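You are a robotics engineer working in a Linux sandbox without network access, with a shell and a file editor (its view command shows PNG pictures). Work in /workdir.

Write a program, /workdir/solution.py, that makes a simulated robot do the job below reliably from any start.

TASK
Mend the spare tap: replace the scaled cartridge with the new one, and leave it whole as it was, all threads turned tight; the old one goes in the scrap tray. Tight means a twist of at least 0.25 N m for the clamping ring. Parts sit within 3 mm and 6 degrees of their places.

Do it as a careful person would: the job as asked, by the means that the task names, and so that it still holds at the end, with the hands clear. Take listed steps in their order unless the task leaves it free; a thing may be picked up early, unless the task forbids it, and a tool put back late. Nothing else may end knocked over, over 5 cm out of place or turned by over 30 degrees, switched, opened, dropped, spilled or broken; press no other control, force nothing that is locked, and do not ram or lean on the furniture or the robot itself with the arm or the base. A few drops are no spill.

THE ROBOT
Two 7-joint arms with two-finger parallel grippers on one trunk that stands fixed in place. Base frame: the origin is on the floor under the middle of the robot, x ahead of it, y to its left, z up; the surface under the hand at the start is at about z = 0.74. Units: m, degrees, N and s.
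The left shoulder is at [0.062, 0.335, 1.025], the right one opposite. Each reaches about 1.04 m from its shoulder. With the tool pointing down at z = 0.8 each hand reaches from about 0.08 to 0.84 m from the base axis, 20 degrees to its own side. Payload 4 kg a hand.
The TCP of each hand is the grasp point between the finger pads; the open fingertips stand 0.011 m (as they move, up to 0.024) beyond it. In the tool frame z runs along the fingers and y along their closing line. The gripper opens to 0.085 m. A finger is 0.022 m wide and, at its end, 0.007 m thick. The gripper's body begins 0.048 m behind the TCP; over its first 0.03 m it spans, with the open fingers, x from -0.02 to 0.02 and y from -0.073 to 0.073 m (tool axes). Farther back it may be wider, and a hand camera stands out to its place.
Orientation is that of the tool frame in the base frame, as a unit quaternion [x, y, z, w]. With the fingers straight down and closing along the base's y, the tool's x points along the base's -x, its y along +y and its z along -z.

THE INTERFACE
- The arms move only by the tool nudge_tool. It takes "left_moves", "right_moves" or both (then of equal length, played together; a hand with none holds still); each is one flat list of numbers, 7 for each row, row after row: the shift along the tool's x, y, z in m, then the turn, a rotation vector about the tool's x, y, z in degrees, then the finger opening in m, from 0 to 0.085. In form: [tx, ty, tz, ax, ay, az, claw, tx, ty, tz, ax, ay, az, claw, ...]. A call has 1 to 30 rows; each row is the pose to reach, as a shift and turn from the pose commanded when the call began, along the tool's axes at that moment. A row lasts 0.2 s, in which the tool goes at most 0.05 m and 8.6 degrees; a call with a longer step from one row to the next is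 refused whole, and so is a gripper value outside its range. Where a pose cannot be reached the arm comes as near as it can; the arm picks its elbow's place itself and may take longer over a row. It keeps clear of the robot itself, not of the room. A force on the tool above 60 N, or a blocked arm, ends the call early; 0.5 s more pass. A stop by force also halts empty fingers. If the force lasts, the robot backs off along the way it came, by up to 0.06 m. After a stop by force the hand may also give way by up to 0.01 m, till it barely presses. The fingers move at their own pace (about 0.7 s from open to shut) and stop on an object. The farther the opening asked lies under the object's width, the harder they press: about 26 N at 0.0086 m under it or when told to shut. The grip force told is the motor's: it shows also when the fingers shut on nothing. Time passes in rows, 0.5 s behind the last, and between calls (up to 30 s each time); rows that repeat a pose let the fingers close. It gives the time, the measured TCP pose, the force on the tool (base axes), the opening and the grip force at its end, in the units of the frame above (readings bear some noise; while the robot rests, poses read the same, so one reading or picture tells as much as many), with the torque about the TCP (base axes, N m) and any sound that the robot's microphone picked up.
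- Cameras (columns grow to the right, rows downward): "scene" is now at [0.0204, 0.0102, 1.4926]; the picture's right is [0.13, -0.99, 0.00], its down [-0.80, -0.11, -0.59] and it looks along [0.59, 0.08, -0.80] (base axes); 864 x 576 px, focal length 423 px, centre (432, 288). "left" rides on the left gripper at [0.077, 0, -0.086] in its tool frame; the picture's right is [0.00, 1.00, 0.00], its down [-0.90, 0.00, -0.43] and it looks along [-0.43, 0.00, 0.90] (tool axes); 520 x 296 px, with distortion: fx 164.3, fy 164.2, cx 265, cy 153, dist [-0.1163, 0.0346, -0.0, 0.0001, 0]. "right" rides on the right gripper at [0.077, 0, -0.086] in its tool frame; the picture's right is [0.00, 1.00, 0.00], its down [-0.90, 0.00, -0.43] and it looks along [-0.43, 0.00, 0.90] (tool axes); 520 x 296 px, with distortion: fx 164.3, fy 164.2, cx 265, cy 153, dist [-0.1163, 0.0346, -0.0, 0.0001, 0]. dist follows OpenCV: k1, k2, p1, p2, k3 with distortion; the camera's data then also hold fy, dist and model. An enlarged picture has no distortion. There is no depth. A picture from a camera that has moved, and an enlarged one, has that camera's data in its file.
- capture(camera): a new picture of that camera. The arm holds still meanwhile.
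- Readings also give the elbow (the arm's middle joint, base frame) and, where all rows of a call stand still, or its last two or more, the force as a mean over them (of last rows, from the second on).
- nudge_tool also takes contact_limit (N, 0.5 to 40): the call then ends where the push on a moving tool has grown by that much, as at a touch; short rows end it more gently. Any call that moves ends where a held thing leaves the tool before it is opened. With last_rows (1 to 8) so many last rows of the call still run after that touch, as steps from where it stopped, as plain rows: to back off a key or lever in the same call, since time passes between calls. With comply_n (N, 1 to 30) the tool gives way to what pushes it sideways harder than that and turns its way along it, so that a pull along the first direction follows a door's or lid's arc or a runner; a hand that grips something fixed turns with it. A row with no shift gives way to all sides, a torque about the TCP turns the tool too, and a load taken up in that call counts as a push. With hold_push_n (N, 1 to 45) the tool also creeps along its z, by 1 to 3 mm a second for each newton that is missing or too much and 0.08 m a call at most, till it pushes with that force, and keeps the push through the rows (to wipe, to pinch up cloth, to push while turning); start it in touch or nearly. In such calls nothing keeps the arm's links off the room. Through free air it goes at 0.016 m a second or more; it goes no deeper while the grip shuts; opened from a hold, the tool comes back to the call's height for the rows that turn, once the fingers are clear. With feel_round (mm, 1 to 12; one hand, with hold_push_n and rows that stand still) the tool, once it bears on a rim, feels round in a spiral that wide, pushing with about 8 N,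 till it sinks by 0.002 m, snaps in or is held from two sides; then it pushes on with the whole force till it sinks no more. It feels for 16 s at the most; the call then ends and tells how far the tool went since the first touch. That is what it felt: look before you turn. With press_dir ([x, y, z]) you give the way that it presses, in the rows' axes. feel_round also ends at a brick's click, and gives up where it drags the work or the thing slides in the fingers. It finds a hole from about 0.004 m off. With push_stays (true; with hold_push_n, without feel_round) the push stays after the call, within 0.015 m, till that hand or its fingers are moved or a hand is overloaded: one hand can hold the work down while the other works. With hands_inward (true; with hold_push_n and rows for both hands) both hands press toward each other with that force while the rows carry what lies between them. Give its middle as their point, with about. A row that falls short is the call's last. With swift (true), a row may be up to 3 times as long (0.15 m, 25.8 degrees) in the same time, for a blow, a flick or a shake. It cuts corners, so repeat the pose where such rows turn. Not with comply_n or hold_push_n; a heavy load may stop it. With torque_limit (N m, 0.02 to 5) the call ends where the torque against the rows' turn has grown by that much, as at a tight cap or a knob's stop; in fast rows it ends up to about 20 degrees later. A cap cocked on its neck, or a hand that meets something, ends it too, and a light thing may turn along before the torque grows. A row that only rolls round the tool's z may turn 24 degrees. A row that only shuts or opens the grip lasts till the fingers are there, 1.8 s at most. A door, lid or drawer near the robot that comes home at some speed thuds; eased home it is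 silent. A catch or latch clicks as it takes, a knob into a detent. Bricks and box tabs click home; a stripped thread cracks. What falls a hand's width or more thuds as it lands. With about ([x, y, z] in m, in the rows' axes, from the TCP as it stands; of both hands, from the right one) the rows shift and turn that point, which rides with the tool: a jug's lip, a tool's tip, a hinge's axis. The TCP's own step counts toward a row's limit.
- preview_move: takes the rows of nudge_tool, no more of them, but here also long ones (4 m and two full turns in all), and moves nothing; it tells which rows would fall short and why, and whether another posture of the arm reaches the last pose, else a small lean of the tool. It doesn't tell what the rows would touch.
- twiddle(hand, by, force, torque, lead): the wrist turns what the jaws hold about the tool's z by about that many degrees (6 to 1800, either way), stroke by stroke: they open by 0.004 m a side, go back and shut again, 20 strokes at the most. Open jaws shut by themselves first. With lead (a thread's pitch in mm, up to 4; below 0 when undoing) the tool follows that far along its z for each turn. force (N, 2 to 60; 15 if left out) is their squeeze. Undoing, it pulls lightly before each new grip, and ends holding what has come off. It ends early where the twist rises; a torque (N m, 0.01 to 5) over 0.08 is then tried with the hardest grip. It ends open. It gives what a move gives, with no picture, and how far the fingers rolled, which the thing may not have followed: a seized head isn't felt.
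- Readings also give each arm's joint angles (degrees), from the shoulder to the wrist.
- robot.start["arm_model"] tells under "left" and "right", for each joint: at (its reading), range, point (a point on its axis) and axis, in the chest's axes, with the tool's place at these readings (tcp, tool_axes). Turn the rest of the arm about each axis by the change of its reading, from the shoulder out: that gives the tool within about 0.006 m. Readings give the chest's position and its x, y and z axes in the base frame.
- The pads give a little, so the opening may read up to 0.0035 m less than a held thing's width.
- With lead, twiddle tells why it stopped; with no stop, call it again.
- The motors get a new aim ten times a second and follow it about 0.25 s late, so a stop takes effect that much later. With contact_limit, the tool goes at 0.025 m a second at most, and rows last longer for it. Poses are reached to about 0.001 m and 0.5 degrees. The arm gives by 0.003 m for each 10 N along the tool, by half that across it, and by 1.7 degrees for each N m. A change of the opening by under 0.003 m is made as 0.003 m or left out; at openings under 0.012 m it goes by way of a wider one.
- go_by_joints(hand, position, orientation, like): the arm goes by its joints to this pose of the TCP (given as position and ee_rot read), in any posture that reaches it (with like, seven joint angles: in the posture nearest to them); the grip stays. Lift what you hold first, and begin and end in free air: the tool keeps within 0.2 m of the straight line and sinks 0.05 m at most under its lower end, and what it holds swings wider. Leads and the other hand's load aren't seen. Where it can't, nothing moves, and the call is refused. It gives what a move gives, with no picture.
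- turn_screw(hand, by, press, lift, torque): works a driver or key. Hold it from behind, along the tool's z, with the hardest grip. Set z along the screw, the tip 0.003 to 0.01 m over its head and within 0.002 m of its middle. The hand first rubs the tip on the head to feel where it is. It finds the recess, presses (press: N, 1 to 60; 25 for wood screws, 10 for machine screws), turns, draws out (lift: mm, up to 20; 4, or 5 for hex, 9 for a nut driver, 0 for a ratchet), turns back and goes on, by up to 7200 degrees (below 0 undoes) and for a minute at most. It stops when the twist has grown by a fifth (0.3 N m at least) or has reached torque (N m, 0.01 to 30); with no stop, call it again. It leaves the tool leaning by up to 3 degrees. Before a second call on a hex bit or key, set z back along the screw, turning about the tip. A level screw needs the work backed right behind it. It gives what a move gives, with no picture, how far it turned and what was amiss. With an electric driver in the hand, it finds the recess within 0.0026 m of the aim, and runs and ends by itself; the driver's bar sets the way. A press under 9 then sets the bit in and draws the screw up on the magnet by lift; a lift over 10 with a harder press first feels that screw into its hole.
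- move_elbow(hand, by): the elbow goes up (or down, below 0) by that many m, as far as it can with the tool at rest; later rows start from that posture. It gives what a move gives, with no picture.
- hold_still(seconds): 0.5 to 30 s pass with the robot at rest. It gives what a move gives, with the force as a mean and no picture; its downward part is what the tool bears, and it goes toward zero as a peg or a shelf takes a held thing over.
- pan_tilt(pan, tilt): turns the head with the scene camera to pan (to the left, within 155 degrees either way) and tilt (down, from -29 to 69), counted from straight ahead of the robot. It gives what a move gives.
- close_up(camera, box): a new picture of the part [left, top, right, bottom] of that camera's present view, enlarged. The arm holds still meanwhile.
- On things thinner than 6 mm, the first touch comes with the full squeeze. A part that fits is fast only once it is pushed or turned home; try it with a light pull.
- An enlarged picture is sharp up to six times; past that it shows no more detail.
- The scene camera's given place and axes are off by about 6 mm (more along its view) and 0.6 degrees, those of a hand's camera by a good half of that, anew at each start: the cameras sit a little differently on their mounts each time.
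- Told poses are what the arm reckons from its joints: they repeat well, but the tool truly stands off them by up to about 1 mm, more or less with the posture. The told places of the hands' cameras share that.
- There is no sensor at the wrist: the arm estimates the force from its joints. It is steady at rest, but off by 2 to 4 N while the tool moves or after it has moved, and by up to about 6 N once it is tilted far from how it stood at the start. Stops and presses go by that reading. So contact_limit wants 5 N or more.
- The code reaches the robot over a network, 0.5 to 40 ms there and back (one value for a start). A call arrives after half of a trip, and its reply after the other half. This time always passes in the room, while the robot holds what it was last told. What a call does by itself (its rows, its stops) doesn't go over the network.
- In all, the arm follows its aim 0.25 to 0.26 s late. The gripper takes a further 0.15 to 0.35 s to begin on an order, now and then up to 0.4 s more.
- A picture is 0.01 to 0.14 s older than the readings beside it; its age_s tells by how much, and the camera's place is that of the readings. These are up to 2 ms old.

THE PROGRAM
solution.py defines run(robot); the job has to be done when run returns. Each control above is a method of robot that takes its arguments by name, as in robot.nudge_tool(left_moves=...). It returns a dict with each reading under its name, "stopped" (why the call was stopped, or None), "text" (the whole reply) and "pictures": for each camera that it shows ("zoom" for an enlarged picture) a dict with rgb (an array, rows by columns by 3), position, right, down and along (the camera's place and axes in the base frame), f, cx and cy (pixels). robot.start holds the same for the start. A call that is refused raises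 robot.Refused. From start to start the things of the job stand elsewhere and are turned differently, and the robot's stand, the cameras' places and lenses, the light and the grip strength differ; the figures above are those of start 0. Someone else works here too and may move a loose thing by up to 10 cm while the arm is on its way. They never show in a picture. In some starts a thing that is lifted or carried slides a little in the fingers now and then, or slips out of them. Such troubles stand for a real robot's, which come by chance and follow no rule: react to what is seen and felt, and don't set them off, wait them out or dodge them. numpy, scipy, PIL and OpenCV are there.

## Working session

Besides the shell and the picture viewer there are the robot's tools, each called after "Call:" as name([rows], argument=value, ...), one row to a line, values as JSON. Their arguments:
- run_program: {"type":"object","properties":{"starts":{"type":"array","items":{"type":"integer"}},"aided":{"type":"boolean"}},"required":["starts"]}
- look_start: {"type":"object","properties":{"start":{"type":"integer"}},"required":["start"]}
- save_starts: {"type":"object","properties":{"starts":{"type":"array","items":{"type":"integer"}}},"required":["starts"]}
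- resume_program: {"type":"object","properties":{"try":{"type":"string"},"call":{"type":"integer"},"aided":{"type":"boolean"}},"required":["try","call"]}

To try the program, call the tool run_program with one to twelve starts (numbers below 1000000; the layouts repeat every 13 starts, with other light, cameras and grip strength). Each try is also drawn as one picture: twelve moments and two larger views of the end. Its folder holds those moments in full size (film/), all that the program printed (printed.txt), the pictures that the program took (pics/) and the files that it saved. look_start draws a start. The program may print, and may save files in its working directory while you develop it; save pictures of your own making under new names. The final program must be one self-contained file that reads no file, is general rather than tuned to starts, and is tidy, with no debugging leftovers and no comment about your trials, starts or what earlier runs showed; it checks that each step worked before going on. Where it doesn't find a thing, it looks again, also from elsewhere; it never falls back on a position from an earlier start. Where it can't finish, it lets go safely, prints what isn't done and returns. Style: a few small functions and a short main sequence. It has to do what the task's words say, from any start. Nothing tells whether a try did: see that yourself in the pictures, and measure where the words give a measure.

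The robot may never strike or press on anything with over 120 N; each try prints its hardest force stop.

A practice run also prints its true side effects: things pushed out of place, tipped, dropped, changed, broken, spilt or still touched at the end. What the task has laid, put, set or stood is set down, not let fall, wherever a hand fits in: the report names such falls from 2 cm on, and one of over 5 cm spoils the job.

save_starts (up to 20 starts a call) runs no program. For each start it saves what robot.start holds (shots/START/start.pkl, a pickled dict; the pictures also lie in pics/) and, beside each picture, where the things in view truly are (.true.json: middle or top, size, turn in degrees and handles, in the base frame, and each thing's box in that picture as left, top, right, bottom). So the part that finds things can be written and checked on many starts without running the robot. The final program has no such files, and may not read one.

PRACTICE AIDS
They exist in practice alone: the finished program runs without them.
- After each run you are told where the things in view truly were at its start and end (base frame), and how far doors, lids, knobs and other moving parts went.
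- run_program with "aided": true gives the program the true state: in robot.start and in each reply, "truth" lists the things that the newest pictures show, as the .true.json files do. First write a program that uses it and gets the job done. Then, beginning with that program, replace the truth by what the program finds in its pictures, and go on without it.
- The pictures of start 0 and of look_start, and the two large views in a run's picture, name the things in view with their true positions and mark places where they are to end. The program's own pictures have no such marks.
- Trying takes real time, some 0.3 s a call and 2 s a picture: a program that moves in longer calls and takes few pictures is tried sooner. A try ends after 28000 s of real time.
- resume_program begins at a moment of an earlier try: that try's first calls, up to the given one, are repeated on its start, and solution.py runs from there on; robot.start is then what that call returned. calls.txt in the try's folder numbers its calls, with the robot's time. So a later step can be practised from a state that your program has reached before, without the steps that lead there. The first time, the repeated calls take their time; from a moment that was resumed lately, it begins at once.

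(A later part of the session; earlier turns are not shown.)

```bash
cd /workdir; ls runs/017_start0 | head -20; cut -c1-230 runs/017_start0/log.txt | head -150
```

```text
calls.txt
film
film.png
fits.pkl
log.txt
pics
printed.txt
solution.py
   0    0.0 STEP survey  real 0
   1    2.8    l p=[0.3598 0.3298 1.0982] h=179.8 tilt=0.0 err=[-0.2 -0.2 -0.4] F=[-1.2, -0.6, 1.3] Tz=0.1 w=0.0851 wr=175  
   2    6.1    r p=[ 0.3602 -0.33    1.0912] h=180.0 tilt=0.0 err=[ 0.2  0.  -0.5] F=[-0.1, 1.3, -1.5] Tz=-0.06 w=0.0851 wr=-175  
   4    6.1 FIT 0 tap match=0.46 col=1.00 p=[0.6367 0.0624 0.748 ] h=-89.7 tilt=0.0 
   4    6.1 FIT 1 scrap tray match=0.48 col=1.00 p=[0.6004 0.2343 0.748 ] h=-89.7 tilt=0.0 TRUE [0.608, 0.23, 0.76] yaw -90.0 tilt 0 err=[-7.6  4.3  0. ]
   4    6.1 STEP calibrate  real 14
   5   13.7    l p=[0.6373 0.0634 0.985 ] h=-89.7 tilt=0.4 err=[ 0.6  1.  -0.1] F=[-0.5, -0.4, 0.7] Tz=-0.14 w=0.0 wr=83  
   6   13.7 FIT 2 tap match=0.46 col=0.69 p=[0.6441 0.0591 0.748 ] h=-90.0 tilt=0.0 TRUE [0.643, 0.026, 0.812] yaw 0.0 tilt 0 err=[1.1 0.1 0. ]
   7   15.0    l p=[0.6432 0.0583 0.9576] h=-89.9 tilt=0.3 err=[-0.9 -0.8 -0.4] F=[-1.3, -0.9, 1.2] Tz=-0.18 w=0.0 wr=84  
   8   16.9    l p=[0.6442 0.0584 0.9421] h=-89.8 tilt=0.5 err=[ 0.1 -0.7 19.1] F=[-0.3, -1.2, 2.5] Tz=0.02 w=0.0 wr=85 {'contact_limit': 6} ['stopped in row 7 (left hand): the force on the tool changed by as much as was asked; th
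   8   16.9 rise -0.0002 tcp z 0.9421
   9   17.9    l p=[0.6437 0.0601 0.9674] h=-90.2 tilt=0.3 err=[-0.4  1.  -0.4] F=[-1.2, 0.3, 2.0] Tz=0.09 w=0.0789 wr=83  
  10   21.6    l p=[0.6439 0.0595 0.9673] h=90.0 tilt=0.2 err= F=[-0.5, -0.2, -0.1] Tz=-0.1 w=0.0848 wr=-92  
  11   22.3    l p=[0.644  0.0595 0.9677] h=89.7 tilt=0.1 err=[-0.1  0.4 -0.1] F=[-1.1, 0.6, 0.3] Tz=-0.05 w=0.0848 wr=-92  
  13   25.5    l p=[0.6443 0.0602 0.9686] h=-89.8 tilt=0.3 err= F=[-1.3, -0.6, 2.7] Tz=-0.15 w=0.0848 wr=51  
  14   26.2    l p=[0.6447 0.0586 0.9676] h=-89.6 tilt=0.3 err=[ 0.6 -0.5 -0.2] F=[-1.0, -1.9, 1.3] Tz=0.13 w=0.0848 wr=51  
  16   27.0    l p=[0.6442 0.0579 0.9677] h=-90.2 tilt=0.3 err= F=[-1.8, -1.2, 1.7] Tz=0.18 w=0.0848 wr=52  
  17   28.0    l p=[0.6437 0.0587 0.9269] h=-90.2 tilt=0.3 err=[-0.4 -0.4 -0.9] F=[-2.3, -2.2, 1.5] Tz=0.13 w=0.0848 wr=50  
  18   28.0 calibration [ 2.4156  2.1451 -1.948   0.2935 -0.2065 -0.1764] [0.4186 0.536  0.5432]
  18   28.0 FIT 3 tap match=0.42 col=1.00 p=[0.642  0.0596 0.7455] h=-90.1 tilt=0.4 TRUE [0.643, 0.026, 0.812] yaw 0.0 tilt 0 err=[-1.4  0.9 -2.3]
  18   28.0 FIT 4 tap match=0.54 col=1.00 p=[0.6442 0.0606 0.7455] h=-90.1 tilt=0.4 TRUE [0.643, 0.026, 0.812] yaw 0.0 tilt 0 err=[ 1.4  1.2 -2.7]
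  18   28.0 FIT 5 tap match=0.54 col=1.00 p=[0.6443 0.0603 0.7455] h=-90.1 tilt=0.4 TRUE [0.643, 0.026, 0.812] yaw 0.0 tilt 0 err=[ 1.6  1.  -2.7]
  18   28.0 STEP lay_ready new cartridge real 45
  19   29.3    l p=[0.6435 0.0592 0.9384] h=-90.2 tilt=0.3 err=[-0.2  0.5  1.1] F=[-1.7, -1.0, 0.1] Tz=0.11 w=0.0848 wr=50  
  20   31.5    l p=[ 0.5053 -0.0449  0.9645] h=-106.6 tilt=0.5 err=[ 0.8  0.1 -5.3] F=[0.0, -0.7, 1.5] Tz=0.13 w=0.0848 wr=46  
  21   31.5 FIT 6 new cartridge match=0.48 col=0.86 p=[ 0.5061 -0.1156  0.7573] h=5.2 tilt=90.0 TRUE [0.471, -0.118, 0.757] yaw 95.0 tilt 90 err=[0.3 0.7 1.7]
  22   34.4    l p=[ 0.4929 -0.046   0.8718] h=-107.5 tilt=0.5 err=[-0.9 -0.2 -0.1] F=[-0.7, -0.6, 0.1] Tz=0.1 w=0.0848 wr=42  
  23   34.4 FIT 7 new cartridge match=0.45 col=0.85 p=[ 0.506  -0.1148  0.7573] h=5.8 tilt=90.0 TRUE [0.471, -0.118, 0.757] yaw 95.0 tilt 90 err=[0.3 1.4 1.7]
  23   34.4 FIT 8 new cartridge match=0.55 col=0.87 p=[ 0.5062 -0.1149  0.7552] h=-168.7 tilt=90.8 TRUE [0.471, -0.118, 0.757] yaw 95.0 tilt 90 err=[ 0.5  1.3 -0.8]
  24   37.4    l p=[ 0.4828 -0.1173  0.8115] h=-174.3 tilt=30.1 err=[ 0.  -0.1  0.1] F=[-1.4, -2.2, 0.8] Tz=0.19 w=0.0548 wr=65  
  25   37.4 FIT 9 new cartridge match=0.37 col=0.76 p=[ 0.5058 -0.1171  0.7578] h=-169.9 tilt=90.8 TRUE [0.471, -0.118, 0.757] yaw 95.0 tilt 90 err=[-0.1 -0.5  1.8]
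  25   37.4 FIT 10 new cartridge match=0.54 col=0.78 p=[ 0.5075 -0.1168  0.7546] h=-69.3 tilt=88.7 TRUE [0.471, -0.118, 0.757] yaw 95.0 tilt 90 err=[ 1.7 -0.4 -0.5]
  26   38.7    l p=[ 0.4838 -0.119   0.7896] h=-177.6 tilt=28.0 err=[-0.7  0.6 -0.2] F=[-0.5, -1.9, 0.2] Tz=0.2 w=0.0548 wr=72  
  27   40.6    l p=[ 0.485  -0.1198  0.7659] h=-177.6 tilt=28.6 err=[ 0.5 -0.2  1.1] F=[-3.4, -1.6, 3.2] Tz=0.14 w=0.0551 wr=69 {'contact_limit': 8} 
  28   42.3    l p=[ 0.4846 -0.1215  0.7676] h=-177.2 tilt=28.5 err= F=[-3.1, -3.8, 4.3] Tz=0.12 w=0.037 wr=69  
  29   43.4    l p=[ 0.486  -0.1199  0.7984] h=-177.2 tilt=28.4 err=[ 1.4  1.6 -2.5] F=[1.0, -1.1, -0.4] Tz=0.12 w=0.037 wr=72  
  30   47.2    l p=[0.4599 0.0487 0.7944] h=-85.2 tilt=60.6 err=[-0.1  0.4 -2. ] F=[-0.3, -1.0, 0.6] Tz=0.22 w=0.037 wr=-25  
  31   47.9    l p=[0.4593 0.0479 0.7781] h=-85.5 tilt=60.5 err=[-0.7 -0.4 -0.3] F=[-2.1, -0.7, -0.4] Tz=0.38 w=0.037 wr=-23  
  32   49.8    l p=[0.4604 0.0472 0.7634] h=-86.2 tilt=60.4 err=[ 0.4 -1.1  4. ] F=[-1.4, -2.9, -0.7] Tz=0.37 w=0.037 wr=-21 {'contact_limit': 6} ['stopped in row 5 (left hand): the force on the tool changed by as much as was aske
  32   49.8 set down new cartridge high 0.0000
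  33   50.9    l p=[0.4601 0.0482 0.7634] h=-86.1 tilt=60.4 err= F=[-2.2, -2.0, -0.8] Tz=0.53 w=0.0578 wr=-21  
  34   51.9    l p=[0.4599 0.0478 0.7908] h=-86.1 tilt=60.3 err=[-0.2 -0.4 -0.2] F=[-1.2, -1.3, -0.6] Tz=0.25 w=0.0578 wr=-23  
  35   52.6    l p=[0.4604 0.0479 0.8135] h=-86.1 tilt=60.3 err=[0.5 0.1 0.3] F=[-1.8, -1.8, 0.5] Tz=0.23 w=0.0578 wr=-26  
  36   53.4    l p=[0.4602 0.0473 0.8327] h=-86.1 tilt=60.3 err=[-0.2 -0.6 -0.3] F=[0.3, 0.9, 0.9] Tz=0.0 w=0.0578 wr=-28  
  37   55.7    l p=[0.4702 0.1128 0.9531] h=-96.2 tilt=0.5 err=[  0.7   0.7 -16.7] F=[-1.9, -2.4, 2.5] Tz=0.15 w=0.0578 wr=-105  
  38   56.5    l p=[0.4695 0.1124 0.9695] h=-96.2 tilt=0.4 err=[ 0.   0.3 -0.3] F=[-1.3, -0.2, -0.3] Tz=-0.2 w=0.0578 wr=-105  
  39   56.5 FIT 11 new cartridge match=0.41 col=0.77 p=[0.4611 0.0414 0.7398] h=-4.7 tilt=0.0 TRUE [0.461, 0.04, 0.775] yaw -97.0 tilt 0 err=[1.6 1.4 0.3]
  40   59.0    l p=[0.4702 0.1167 0.8859] h=-95.6 tilt=0.2 err=[ 0.1 -0.8 -0.2] F=[-2.0, -1.3, -0.7] Tz=0.23 w=0.0578 wr=-95  
  41   59.0 FIT 12 new cartridge match=0.49 col=0.79 p=[0.462  0.0411 0.7398] h=-5.6 tilt=0.0 TRUE [0.461, 0.04, 0.775] yaw -97.0 tilt 0 err=[2.5 1.1 0.3]
  41   59.0 FIT 13 new cartridge match=0.54 col=0.79 p=[0.4619 0.041  0.7385] h=-6.3 tilt=0.2 TRUE [0.461, 0.04, 0.775] yaw -97.0 tilt 0 err=[ 2.4  1.1 -1. ]
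  41   59.0 FIT 14 new cartridge match=0.49 col=0.78 p=[0.462  0.0411 0.7398] h=80.9 tilt=0.0 TRUE [0.461, 0.04, 0.775] yaw -97.0 tilt 0 err=[1.  2.6 0.3]
  41   59.0 LUG [0.0, 0.91, 0.0, 0.0] heading 170.9 TRUE -97.0-90
  41   59.0 STEP take_off lever real 93
  42   60.9    l p=[0.4703 0.117  0.8947] h=-95.6 tilt=0.2 err=[0.1 0.3 0.1] F=[-1.5, -1.3, 0.7] Tz=-0.04 w=0.0647 wr=-96  
  43   61.7    l p=[0.4701 0.1173 0.9019] h=-95.6 tilt=0.2 err=[-0.2  0.3 -0.4] F=[-1.4, -2.0, -0.3] Tz=0.02 w=0.0647 wr=-96  
  44   62.4    l p=[0.4698 0.1174 0.9095] h=-95.7 tilt=0.1 err=[-0.3  0.1  0.9] F=[-1.8, -1.7, -0.7] Tz=0.03 w=0.0647 wr=-96  
  45   64.6    l p=[0.6433 0.0598 0.9489] h=-90.1 tilt=0.3 err=[ 0.2 -0.3 -6.5] F=[-2.0, -1.5, 2.1] Tz=0.11 w=0.0647 wr=-103  
  46   65.4    l p=[0.6433 0.0594 0.9563] h=-90.2 tilt=0.3 err=[ 0.2 -0.7  0.9] F=[-2.1, 0.7, 0.6] Tz=0.22 w=0.0647 wr=-104  
  47   65.4 FIT 15 tap match=0.51 col=0.69 p=[0.6418 0.0604 0.7478] h=-90.2 tilt=0.0 TRUE [0.643, 0.026, 0.812] yaw 0.0 tilt 0 err=[-1.3  1.4 -0.2]
  48   66.6    l p=[0.6416 0.0609 0.9399] h=-90.2 tilt=0.3 err=[-0.2  0.5 -0.5] F=[1.3, 0.3, 0.4] Tz=0.03 w=0.0647 wr=-102  
  49   68.5    l p=[0.6412 0.0603 0.9148] h=-90.2 tilt=0.2 err=[-0.6 -0.1 -0.6] F=[-1.4, -0.8, 1.8] Tz=0.2 w=0.0647 wr=-102 {'contact_limit': 8} 
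  50   70.2    l p=[0.6422 0.0594 0.9153] h=-90.3 tilt=0.2 err= F=[-0.7, -2.5, 1.3] Tz=0.06 w=0.0439 wr=-102  
  51   71.5    l p=[0.6418 0.0604 0.9353] h=-90.2 tilt=0.2 err=[-0.4  1.   0. ] F=[-1.6, -1.1, -1.1] Tz=0.02 w=0.0439 wr=-102  ['heard: pop']
  52   72.5    l p=[0.6421 0.0606 0.9507] h=-90.2 tilt=0.3 err=[0.3 0.2 0.4] F=[1.5, -1.0, -0.8] Tz=0.09 w=0.0439 wr=-103  
  53   75.2    l p=[ 0.4608 -0.0559  0.8031] h=-90.3 tilt=0.2 err=[-0.1 -0.5  0. ] F=[-1.2, 0.6, -0.7] Tz=-0.07 w=0.0439 wr=-113  
  54   76.0    l p=[ 0.4616 -0.0557  0.7785] h=-89.7 tilt=0.1 err=[ 0.7 -0.3  0.2] F=[-1.5, -0.4, 1.2] Tz=0.09 w=0.0439 wr=-112  
  55   77.8    l p=[ 0.4604 -0.0554  0.7631] h=-90.3 tilt=0.2 err=[-0.5  0.   3.8] F=[-0.2, -0.7, 3.6] Tz=0.17 w=0.0439 wr=-111 {'contact_limit': 6} ['stopped in row 5 (left hand): the force on the tool changed by as much as was a
  55   77.8 set down lever high -0.0002
  56   78.9    l p=[ 0.4604 -0.0553  0.763 ] h=-90.3 tilt=0.2 err= F=[-0.1, -0.7, 3.3] Tz=0.18 w=0.0644 wr=-111  
  56   78.9 STEP take_off shroud real 122
  57   79.9    l p=[ 0.4604 -0.0554  0.7963] h=-90.3 tilt=0.2 err=[-0.  -0.1  0.7] F=[-3.3, -0.7, 4.0] Tz=-0.06 w=0.0733 wr=-112  
  58   80.8    l p=[ 0.4599 -0.0556  0.8072] h=-90.3 tilt=0.2 err=[-0.5 -0.2 -0.9] F=[-0.9, -0.8, 0.9] Tz=0.15 w=0.0733 wr=-112  
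  59   81.6    l p=[ 0.4599 -0.0556  0.8195] h=-90.3 tilt=0.2 err=[ 0.  -0.   0.4] F=[0.8, -2.6, 1.0] Tz=0.07 w=0.0733 wr=-112  
  60   84.2    l p=[0.6421 0.0603 0.9152] h=-90.3 tilt=0.1 err=[  0.3  -0.1 -10.9] F=[-1.8, -1.8, 0.4] Tz=0.08 w=0.0733 wr=-101  
  61   84.9    l p=[0.6423 0.0612 0.9255] h=-89.8 tilt=0.3 err=[ 0.5  0.8 -0.6] F=[-1.4, -1.1, 1.6] Tz=-0.23 w=0.0733 wr=-102  
  62   84.9 FIT 16 tap match=0.53 col=0.68 p=[0.6419 0.0602 0.7478] h=-89.6 tilt=0.0 TRUE [0.643, 0.026, 0.812] yaw 0.0 tilt 0 err=[-0.9  1.2 -0.2]
  63   86.1    l p=[0.6412 0.0596 0.9118] h=-90.0 tilt=0.2 err=[-0.7 -0.6  0.7] F=[-1.7, -0.8, 2.5] Tz=-0.07 w=0.0733 wr=-101  
  64   88.0    l p=[0.6419 0.0604 0.8854] h=-89.5 tilt=0.3 err=[-0.   0.2 -0.7] F=[0.0, -1.0, 2.3] Tz=0.09 w=0.0733 wr=-101 {'contact_limit': 8} 
  65   89.8    l p=[0.642  0.0611 0.8861] h=-89.5 tilt=0.4 err= F=[-1.0, -0.7, 2.6] Tz=0.03 w=0.0531 wr=-102  
  66   91.2    l p=[0.6423 0.0612 0.9057] h=-89.5 tilt=0.4 err=[ 0.3  0.1 -0.4] F=[-1.8, -0.5, 0.5] Tz=-0.02 w=0.0531 wr=-102  ['heard: pop']
  67   92.2    l p=[0.6418 0.0614 0.9487] h=-89.4 tilt=0.4 err=[-0.5  0.2 -0.1] F=[-0.2, -0.9, 1.8] Tz=-0.08 w=0.0531 wr=-103  
  68   95.0    l p=[0.4613 0.1566 0.801 ] h=-89.8 tilt=0.3 err=[ 0.4  0.1 -0.8] F=[-1.9, -0.3, 1.5] Tz=0.12 w=0.0531 wr=-87  
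  69   95.7    l p=[0.4608 0.1561 0.7767] h=-89.8 tilt=0.3 err=[-0.1 -0.4 -0.4] F=[-0.3, -2.9, 1.2] Tz=0.15 w=0.0531 wr=-85  
  70   97.6    l p=[0.4612 0.1566 0.7618] h=-90.0 tilt=0.3 err=[0.3 0.1 3.7] F=[-2.8, -1.7, 2.6] Tz=0.02 w=0.0531 wr=-84 {'contact_limit': 6} ['stopped in row 5 (left hand): the force on the tool changed by as much as was asked; t
  70   97.6 set down shroud high -0.0003
  71   98.7    l p=[0.4612 0.1566 0.7618] h=-90.0 tilt=0.3 err= F=[-2.8, -1.8, 1.9] Tz=0.02 w=0.0733 wr=-84  
  71   98.7 STEP unscrew clamping ring real 156
  72  100.2    l p=[0.4615 0.1563 0.7957] h=-90.0 tilt=0.3 err=[ 0.3 -0.3  0. ] F=[-1.4, -0.3, 0.4] Tz=0.1 w=0.0683 wr=-86  
  73  101.0    l p=[0.462  0.1557 0.8091] h=-90.0 tilt=0.3 err=[ 0.5 -0.6  0.1] F=[-1.0, -2.2, 1.4] Tz=0.04 w=0.0683 wr=-86  
  74  101.8    l p=[0.4617 0.1564 0.8215] h=-90.0 tilt=0.3 err=[-0.3  0.7  0.4] F=[-0.2, -1.9, 1.0] Tz=-0.09 w=0.0683 wr=-87  
  75  104.3    l p=[0.6414 0.0601 0.921 ] h=-89.8 tilt=0.5 err=[ -0.5  -0.1 -12.2] F=[-0.3, 0.1, 1.1] Tz=0.11 w=0.0683 wr=-102  
  76  105.1    l p=[0.6424 0.0599 0.9332] h=-89.4 tilt=0.2 err=[ 0.5 -0.3  0. ] F=[0.1, 0.5, 1.3] Tz=0.16 w=0.0683 wr=-102  
  77  105.1 FIT 17 tap match=0.62 col=0.50 p=[0.6421 0.0604 0.7478] h=-89.6 tilt=0.0 TRUE [0.643, 0.026, 0.812] yaw 0.0 tilt 0 err=[-0.7  1.4 -0.2]
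  78  106.2    l p=[0.6421 0.0603 0.9146] h=-89.9 tilt=0.4 err=[-0.  -0.1  0.7] F=[-0.4, -1.9, 0.9] Tz=0.15 w=0.0683 wr=-101  
  79  108.1    l p=[0.6418 0.06   0.888 ] h=-89.4 tilt=0.5 err=[-0.3 -0.4 -0.9] F=[0.7, -1.2, 1.6] Tz=0.1 w=0.0683 wr=-101 {'contact_limit': 8} 
  80  109.9    l p=[0.6422 0.0601 0.888 ] h=-89.4 tilt=0.3 err= F=[1.0, -1.1, 1.5] Tz=0.18 w=0.0472 wr=-101  
  81  110.6    l p=[0.6422 0.0601 0.888 ] h=-89.5 tilt=0.3 err=[ 0.   0.  -1.5] F=[0.4, -1.7, -0.8] Tz=0.0 w=0.0472 wr=-101  
  82  112.0    l p=[0.6413 0.0595 0.8882] h=-30.4 tilt=0.5 err= F=[-4.6, -1.4, -5.7] Tz=0.04 w=0.0472 wr=-148  
  82  112.0 turned -59 stopped False ring z 0.0002
  83  113.6    l p=[0.6413 0.0595 0.8884] h=-30.3 tilt=0.6 err= F=[-0.8, -0.7, 1.5] Tz=0.15 w=0.0617 wr=-148  
  84  119.4    l p=[0.6421 0.0603 0.8894] h=21.3 tilt=0.5 err= F=[-0.5, -2.1, 0.3] Tz=0.16 w=0.0617 wr=143  
  85  119.4 FIT 18 tap match=0.56 col=0.72 p=[0.6422 0.0607 0.7478] h=-90.1 tilt=0.0 TRUE [0.643, 0.026, 0.812] yaw 0.0 tilt 0 err=[-0.8  1.7 -0.2]
  86  121.5    l p=[0.6428 0.0594 0.8899] h=21.3 tilt=0.3 err= F=[3.9, -3.4, 1.4] Tz=0.04 w=0.0479 wr=143  
  87  122.3    l p=[0.6428 0.0594 0.8899] h=21.3 tilt=0.3 err=[ 0.   0.  -1.5] F=[3.7, -3.6, 0.6] Tz=0.06 w=0.0479 wr=143  
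  88  127.9    l p=[0.6427 0.0589 0.8912] h=-36.0 tilt=0.3 err= F=[-2.9, -4.2, 1.9] Tz=0.1 w=0.0475 wr=-141  
  88  127.9 turned -303 stopped False ring z 0.0015
  89  129.0    l p=[0.6421 0.0603 0.892 ] h=-35.9 tilt=0.2 err= F=[-0.8, -0.1, 1.9] Tz=-0.01 w=0.0611 wr=-141  
  90  134.9    l p=[0.6422 0.0603 0.8915] h=23.0 tilt=0.4 err= F=[-0.1, -1.9, -0.5] Tz=0.02 w=0.0611 wr=145  
  91  134.9 FIT 19 tap match=0.55 col=0.71 p=[0.6424 0.0606 0.7478] h=-90.3 tilt=0.0 TRUE [0.643, 0.026, 0.812] yaw 0.0 tilt 0 err=[-0.8  1.6 -0.2]
  92  137.1    l p=[0.6426 0.0594 0.8915] h=23.1 tilt=0.3 err= F=[1.7, -3.8, -0.2] Tz=-0.02 w=0.0472 wr=145  
  93  137.8    l p=[0.6426 0.0595 0.8915] h=23.1 tilt=0.3 err=[ 0.   0.1 -1.5] F=[2.2, -4.1, -2.6] Tz=-0.08 w=0.0472 wr=145  
  94  143.6    l p=[0.6423 0.0592 0.8927] h=-31.9 tilt=0.2 err= F=[-1.8, -3.7, 2.5] Tz=-0.12 w=0.0472 wr=-145  
  94  143.6 turned -305 stopped False ring z 0.0028
  95  144.7    l p=[0.6423 0.0603 0.8931] h=-31.9 tilt=0.2 err= F=[-2.2, -0.8, 3.5] Tz=-0.02 w=0.0617 wr=-145  
  96  150.7    l p=[0.6419 0.0602 0.8932] h=23.0 tilt=0.4 err= F=[-2.1, 0.5, 0.9] Tz=-0.08 w=0.0617 wr=145  
  97  150.7 FIT 20 tap match=0.58 col=0.71 p=[0.642  0.0607 0.7478] h=-90.3 tilt=0.0 TRUE [0.643, 0.026, 0.812] yaw 0.0 tilt 0 err=[-1.2  1.7 -0.2]
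  98  151.7    l p=[0.6422 0.0607 0.8915] h=23.1 tilt=0.3 err=[ 0.2  0.  -0.7] F=[-1.7, 0.8, 1.2] Tz=0.03 w=0.0617 wr=145  
  99  152.4    l p=[0.642  0.0603 0.893 ] h=23.0 tilt=0.3 err=[ 0.  -0.4  0.8] F=[-1.9, 0.4, 2.3] Tz=-0.14 w=0.0617 wr=145  
 100  153.2    l p=[0.6418 0.0611 0.8918] h=23.1 tilt=0.3 err=[-0.2  0.4 -0.4] F=[-1.0, 0.4, 1.8] Tz=0.09 w=0.0617 wr=145  
 101  155.0    l p=[0.6424 0.0596 0.8923] h=23.0 tilt=0.3 err= F=[1.0, -3.8, 2.2] Tz=0.15 w=0.0479 wr=145  
 102  155.7    l p=[0.6424 0.0596 0.8923] h=23.0 tilt=0.3 err=[ 0.   0.  -1.5] F=[1.7, -3.9, -0.6] Tz=0.14 w=0.0479 wr=145  
 103  161.5    l p=[0.6423 0.0593 0.8932] h=-32.0 tilt=0.3 err= F=[0.6, -4.9, -0.4] Tz=0.16 w=0.0479 wr=-144  
 103  161.5 turned -305 stopped False ring z 0.0040
 104  163.1    l p=[0.6424 0.0593 0.8932] h=-32.0 tilt=0.2 err= F=[-1.3, -1.2, 0.5] Tz=0.3 w=0.0611 wr=-145  
 105  168.8    l p=[0.642  0.0609 0.8936] h=23.2 tilt=0.1 err= F=[-1.0, -1.2, 1.7] Tz=-0.02 w=0.0611 wr=146  
 106  168.8 FIT 21 tap match=0.59 col=0.70 p=[0.642  0.0606 0.7478] h=-90.2 tilt=0.0 TRUE [0.643, 0.027, 0.812] yaw 0.0 tilt 0 err=[-1.1  0.6 -0.2]
 107  171.0    l p=[0.6425 0.0599 0.8934] h=23.3 tilt=0.1 err= F=[0.8, -3.5, 1.9] Tz=0.03 w=0.0475 wr=145  
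 108  171.7    l p=[0.6425 0.0599 0.8934] h=23.3 tilt=0.1 err=[ 0.   0.  -1.5] F=[1.0, -3.6, 0.7] Tz=0.02 w=0.0475 wr=145  
 109  177.5    l p=[0.6422 0.0598 0.895 ] h=-30.9 tilt=0.3 err= F=[-0.4, -2.5, 0.8] Tz=0.17 w=0.0475 wr=-146  
 109  177.5 turned -306 stopped False ring z 0.0046
 110  178.4    l p=[0.6424 0.0614 0.9025] h=-31.1 tilt=0.2 err=[ 0.2  1.6 -0.5] F=[-1.8, -0.4, 2.6] Tz=0.09 w=0.0475 wr=-146 {'contact_limit': 6} 
 110  178.4 STEP take_off clamping ring real 286
 111  179.6    l p=[0.6417 0.061  0.9495] h=-31.2 tilt=0.2 err=[-0.7 -0.4  0.7] F=[-1.7, -2.1, 1.0] Tz=0.03 w=0.0475 wr=-149  
 112  182.8    l p=[0.4604 0.2753 0.7991] h=-60.6 tilt=0.1 err=[-0.2  0.5 -2.6] F=[-1.4, -0.2, -0.2] Tz=0.06 w=0.0475 wr=-66  
 113  183.6    l p=[0.4606 0.2749 0.7789] h=-60.5 tilt=0.1 err=[-0.   0.1 -0.5] F=[-1.7, -1.8, 1.2] Tz=0.14 w=0.0475 wr=-65  
 114  185.3    l p=[0.4605 0.2745 0.7628] h=-60.6 tilt=0.6 err=[-0.1 -0.3  2.4] F=[-1.2, -1.6, 1.8] Tz=0.09 w=0.0475 wr=-63 {'contact_limit': 6} ['stopped in row 5 (left hand): the force on the tool changed by as much as was asked
 114  185.3 set down clamping ring high -0.0016
 115  186.5    l p=[0.4605 0.2744 0.7628] h=-61.1 tilt=0.5 err= F=[-1.1, -1.9, 2.4] Tz=-0.1 w=0.0667 wr=-62  
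 115  186.5 STEP scrap scaled cartridge real 298
 116  187.8    l p=[0.461  0.2748 0.7878] h=-61.1 tilt=0.5 err=[0.5 0.4 0.1] F=[-1.8, 0.5, 1.6] Tz=0.16 w=0.0287 wr=-64  
 117  188.5    l p=[0.4612 0.2742 0.7998] h=-61.1 tilt=0.5 err=[ 0.2 -0.6 -0.1] F=[-0.6, 0.6, 0.4] Tz=0.06 w=0.0287 wr=-65  
 118  189.3    l p=[0.4612 0.274  0.8118] h=-61.1 tilt=0.5 err=[-0.  -0.2 -0.1] F=[-1.5, -0.3, 0.0] Tz=-0.08 w=0.0287 wr=-66  
 119  192.4    l p=[0.643  0.0621 0.9458] h=-90.0 tilt=0.4 err=[  1.    1.5 -10.8] F=[-1.8, 2.0, 2.3] Tz=-0.07 w=0.0287 wr=-92  
 120  193.2    l p=[0.6422 0.0602 0.9566] h=-90.0 tilt=0.3 err=[ 0.2 -0.4 -0. ] F=[-0.8, 0.4, 1.1] Tz=0.04 w=0.0287 wr=-92  
 121  193.2 FIT 22 tap match=0.57 col=0.60 p=[0.6418 0.0606 0.7478] h=-89.6 tilt=0.0 TRUE [0.643, 0.027, 0.812] yaw 0.0 tilt 0 err=[-1.   0.6 -0.2]
 122  194.2    l p=[0.6418 0.06   0.941 ] h=-90.2 tilt=0.2 err=[ 0.  -0.6 -0.6] F=[-2.6, 0.3, 1.3] Tz=0.26 w=0.0287 wr=-91  
 123  196.2    l p=[0.6414 0.0615 0.9166] h=-89.1 tilt=0.3 err=[-0.4  0.9 -0. ] F=[-1.5, -0.5, 0.4] Tz=0.16 w=0.0287 wr=-91 {'contact_limit': 8} 
 124  197.3    l p=[0.6415 0.0615 0.9168] h=-89.1 tilt=0.3 err= F=[-1.2, -0.5, 1.3] Tz=0.15 w=0.0092 wr=-91  
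 125  198.3    l p=[0.6412 0.0613 0.9665] h=-89.1 tilt=0.2 err=[-0.3 -0.2 -0.3] F=[-1.8, -0.6, -0.1] Tz=0.03 w=0.0092 wr=-94  
 126  200.6    l p=[0.6072 0.2321 0.8795] h=-89.1 tilt=0.3 err=[ 0.4 -0.7 -0.2] F=[-0.1, -1.9, 0.9] Tz=0.12 w=0.0092 wr=-63  
```

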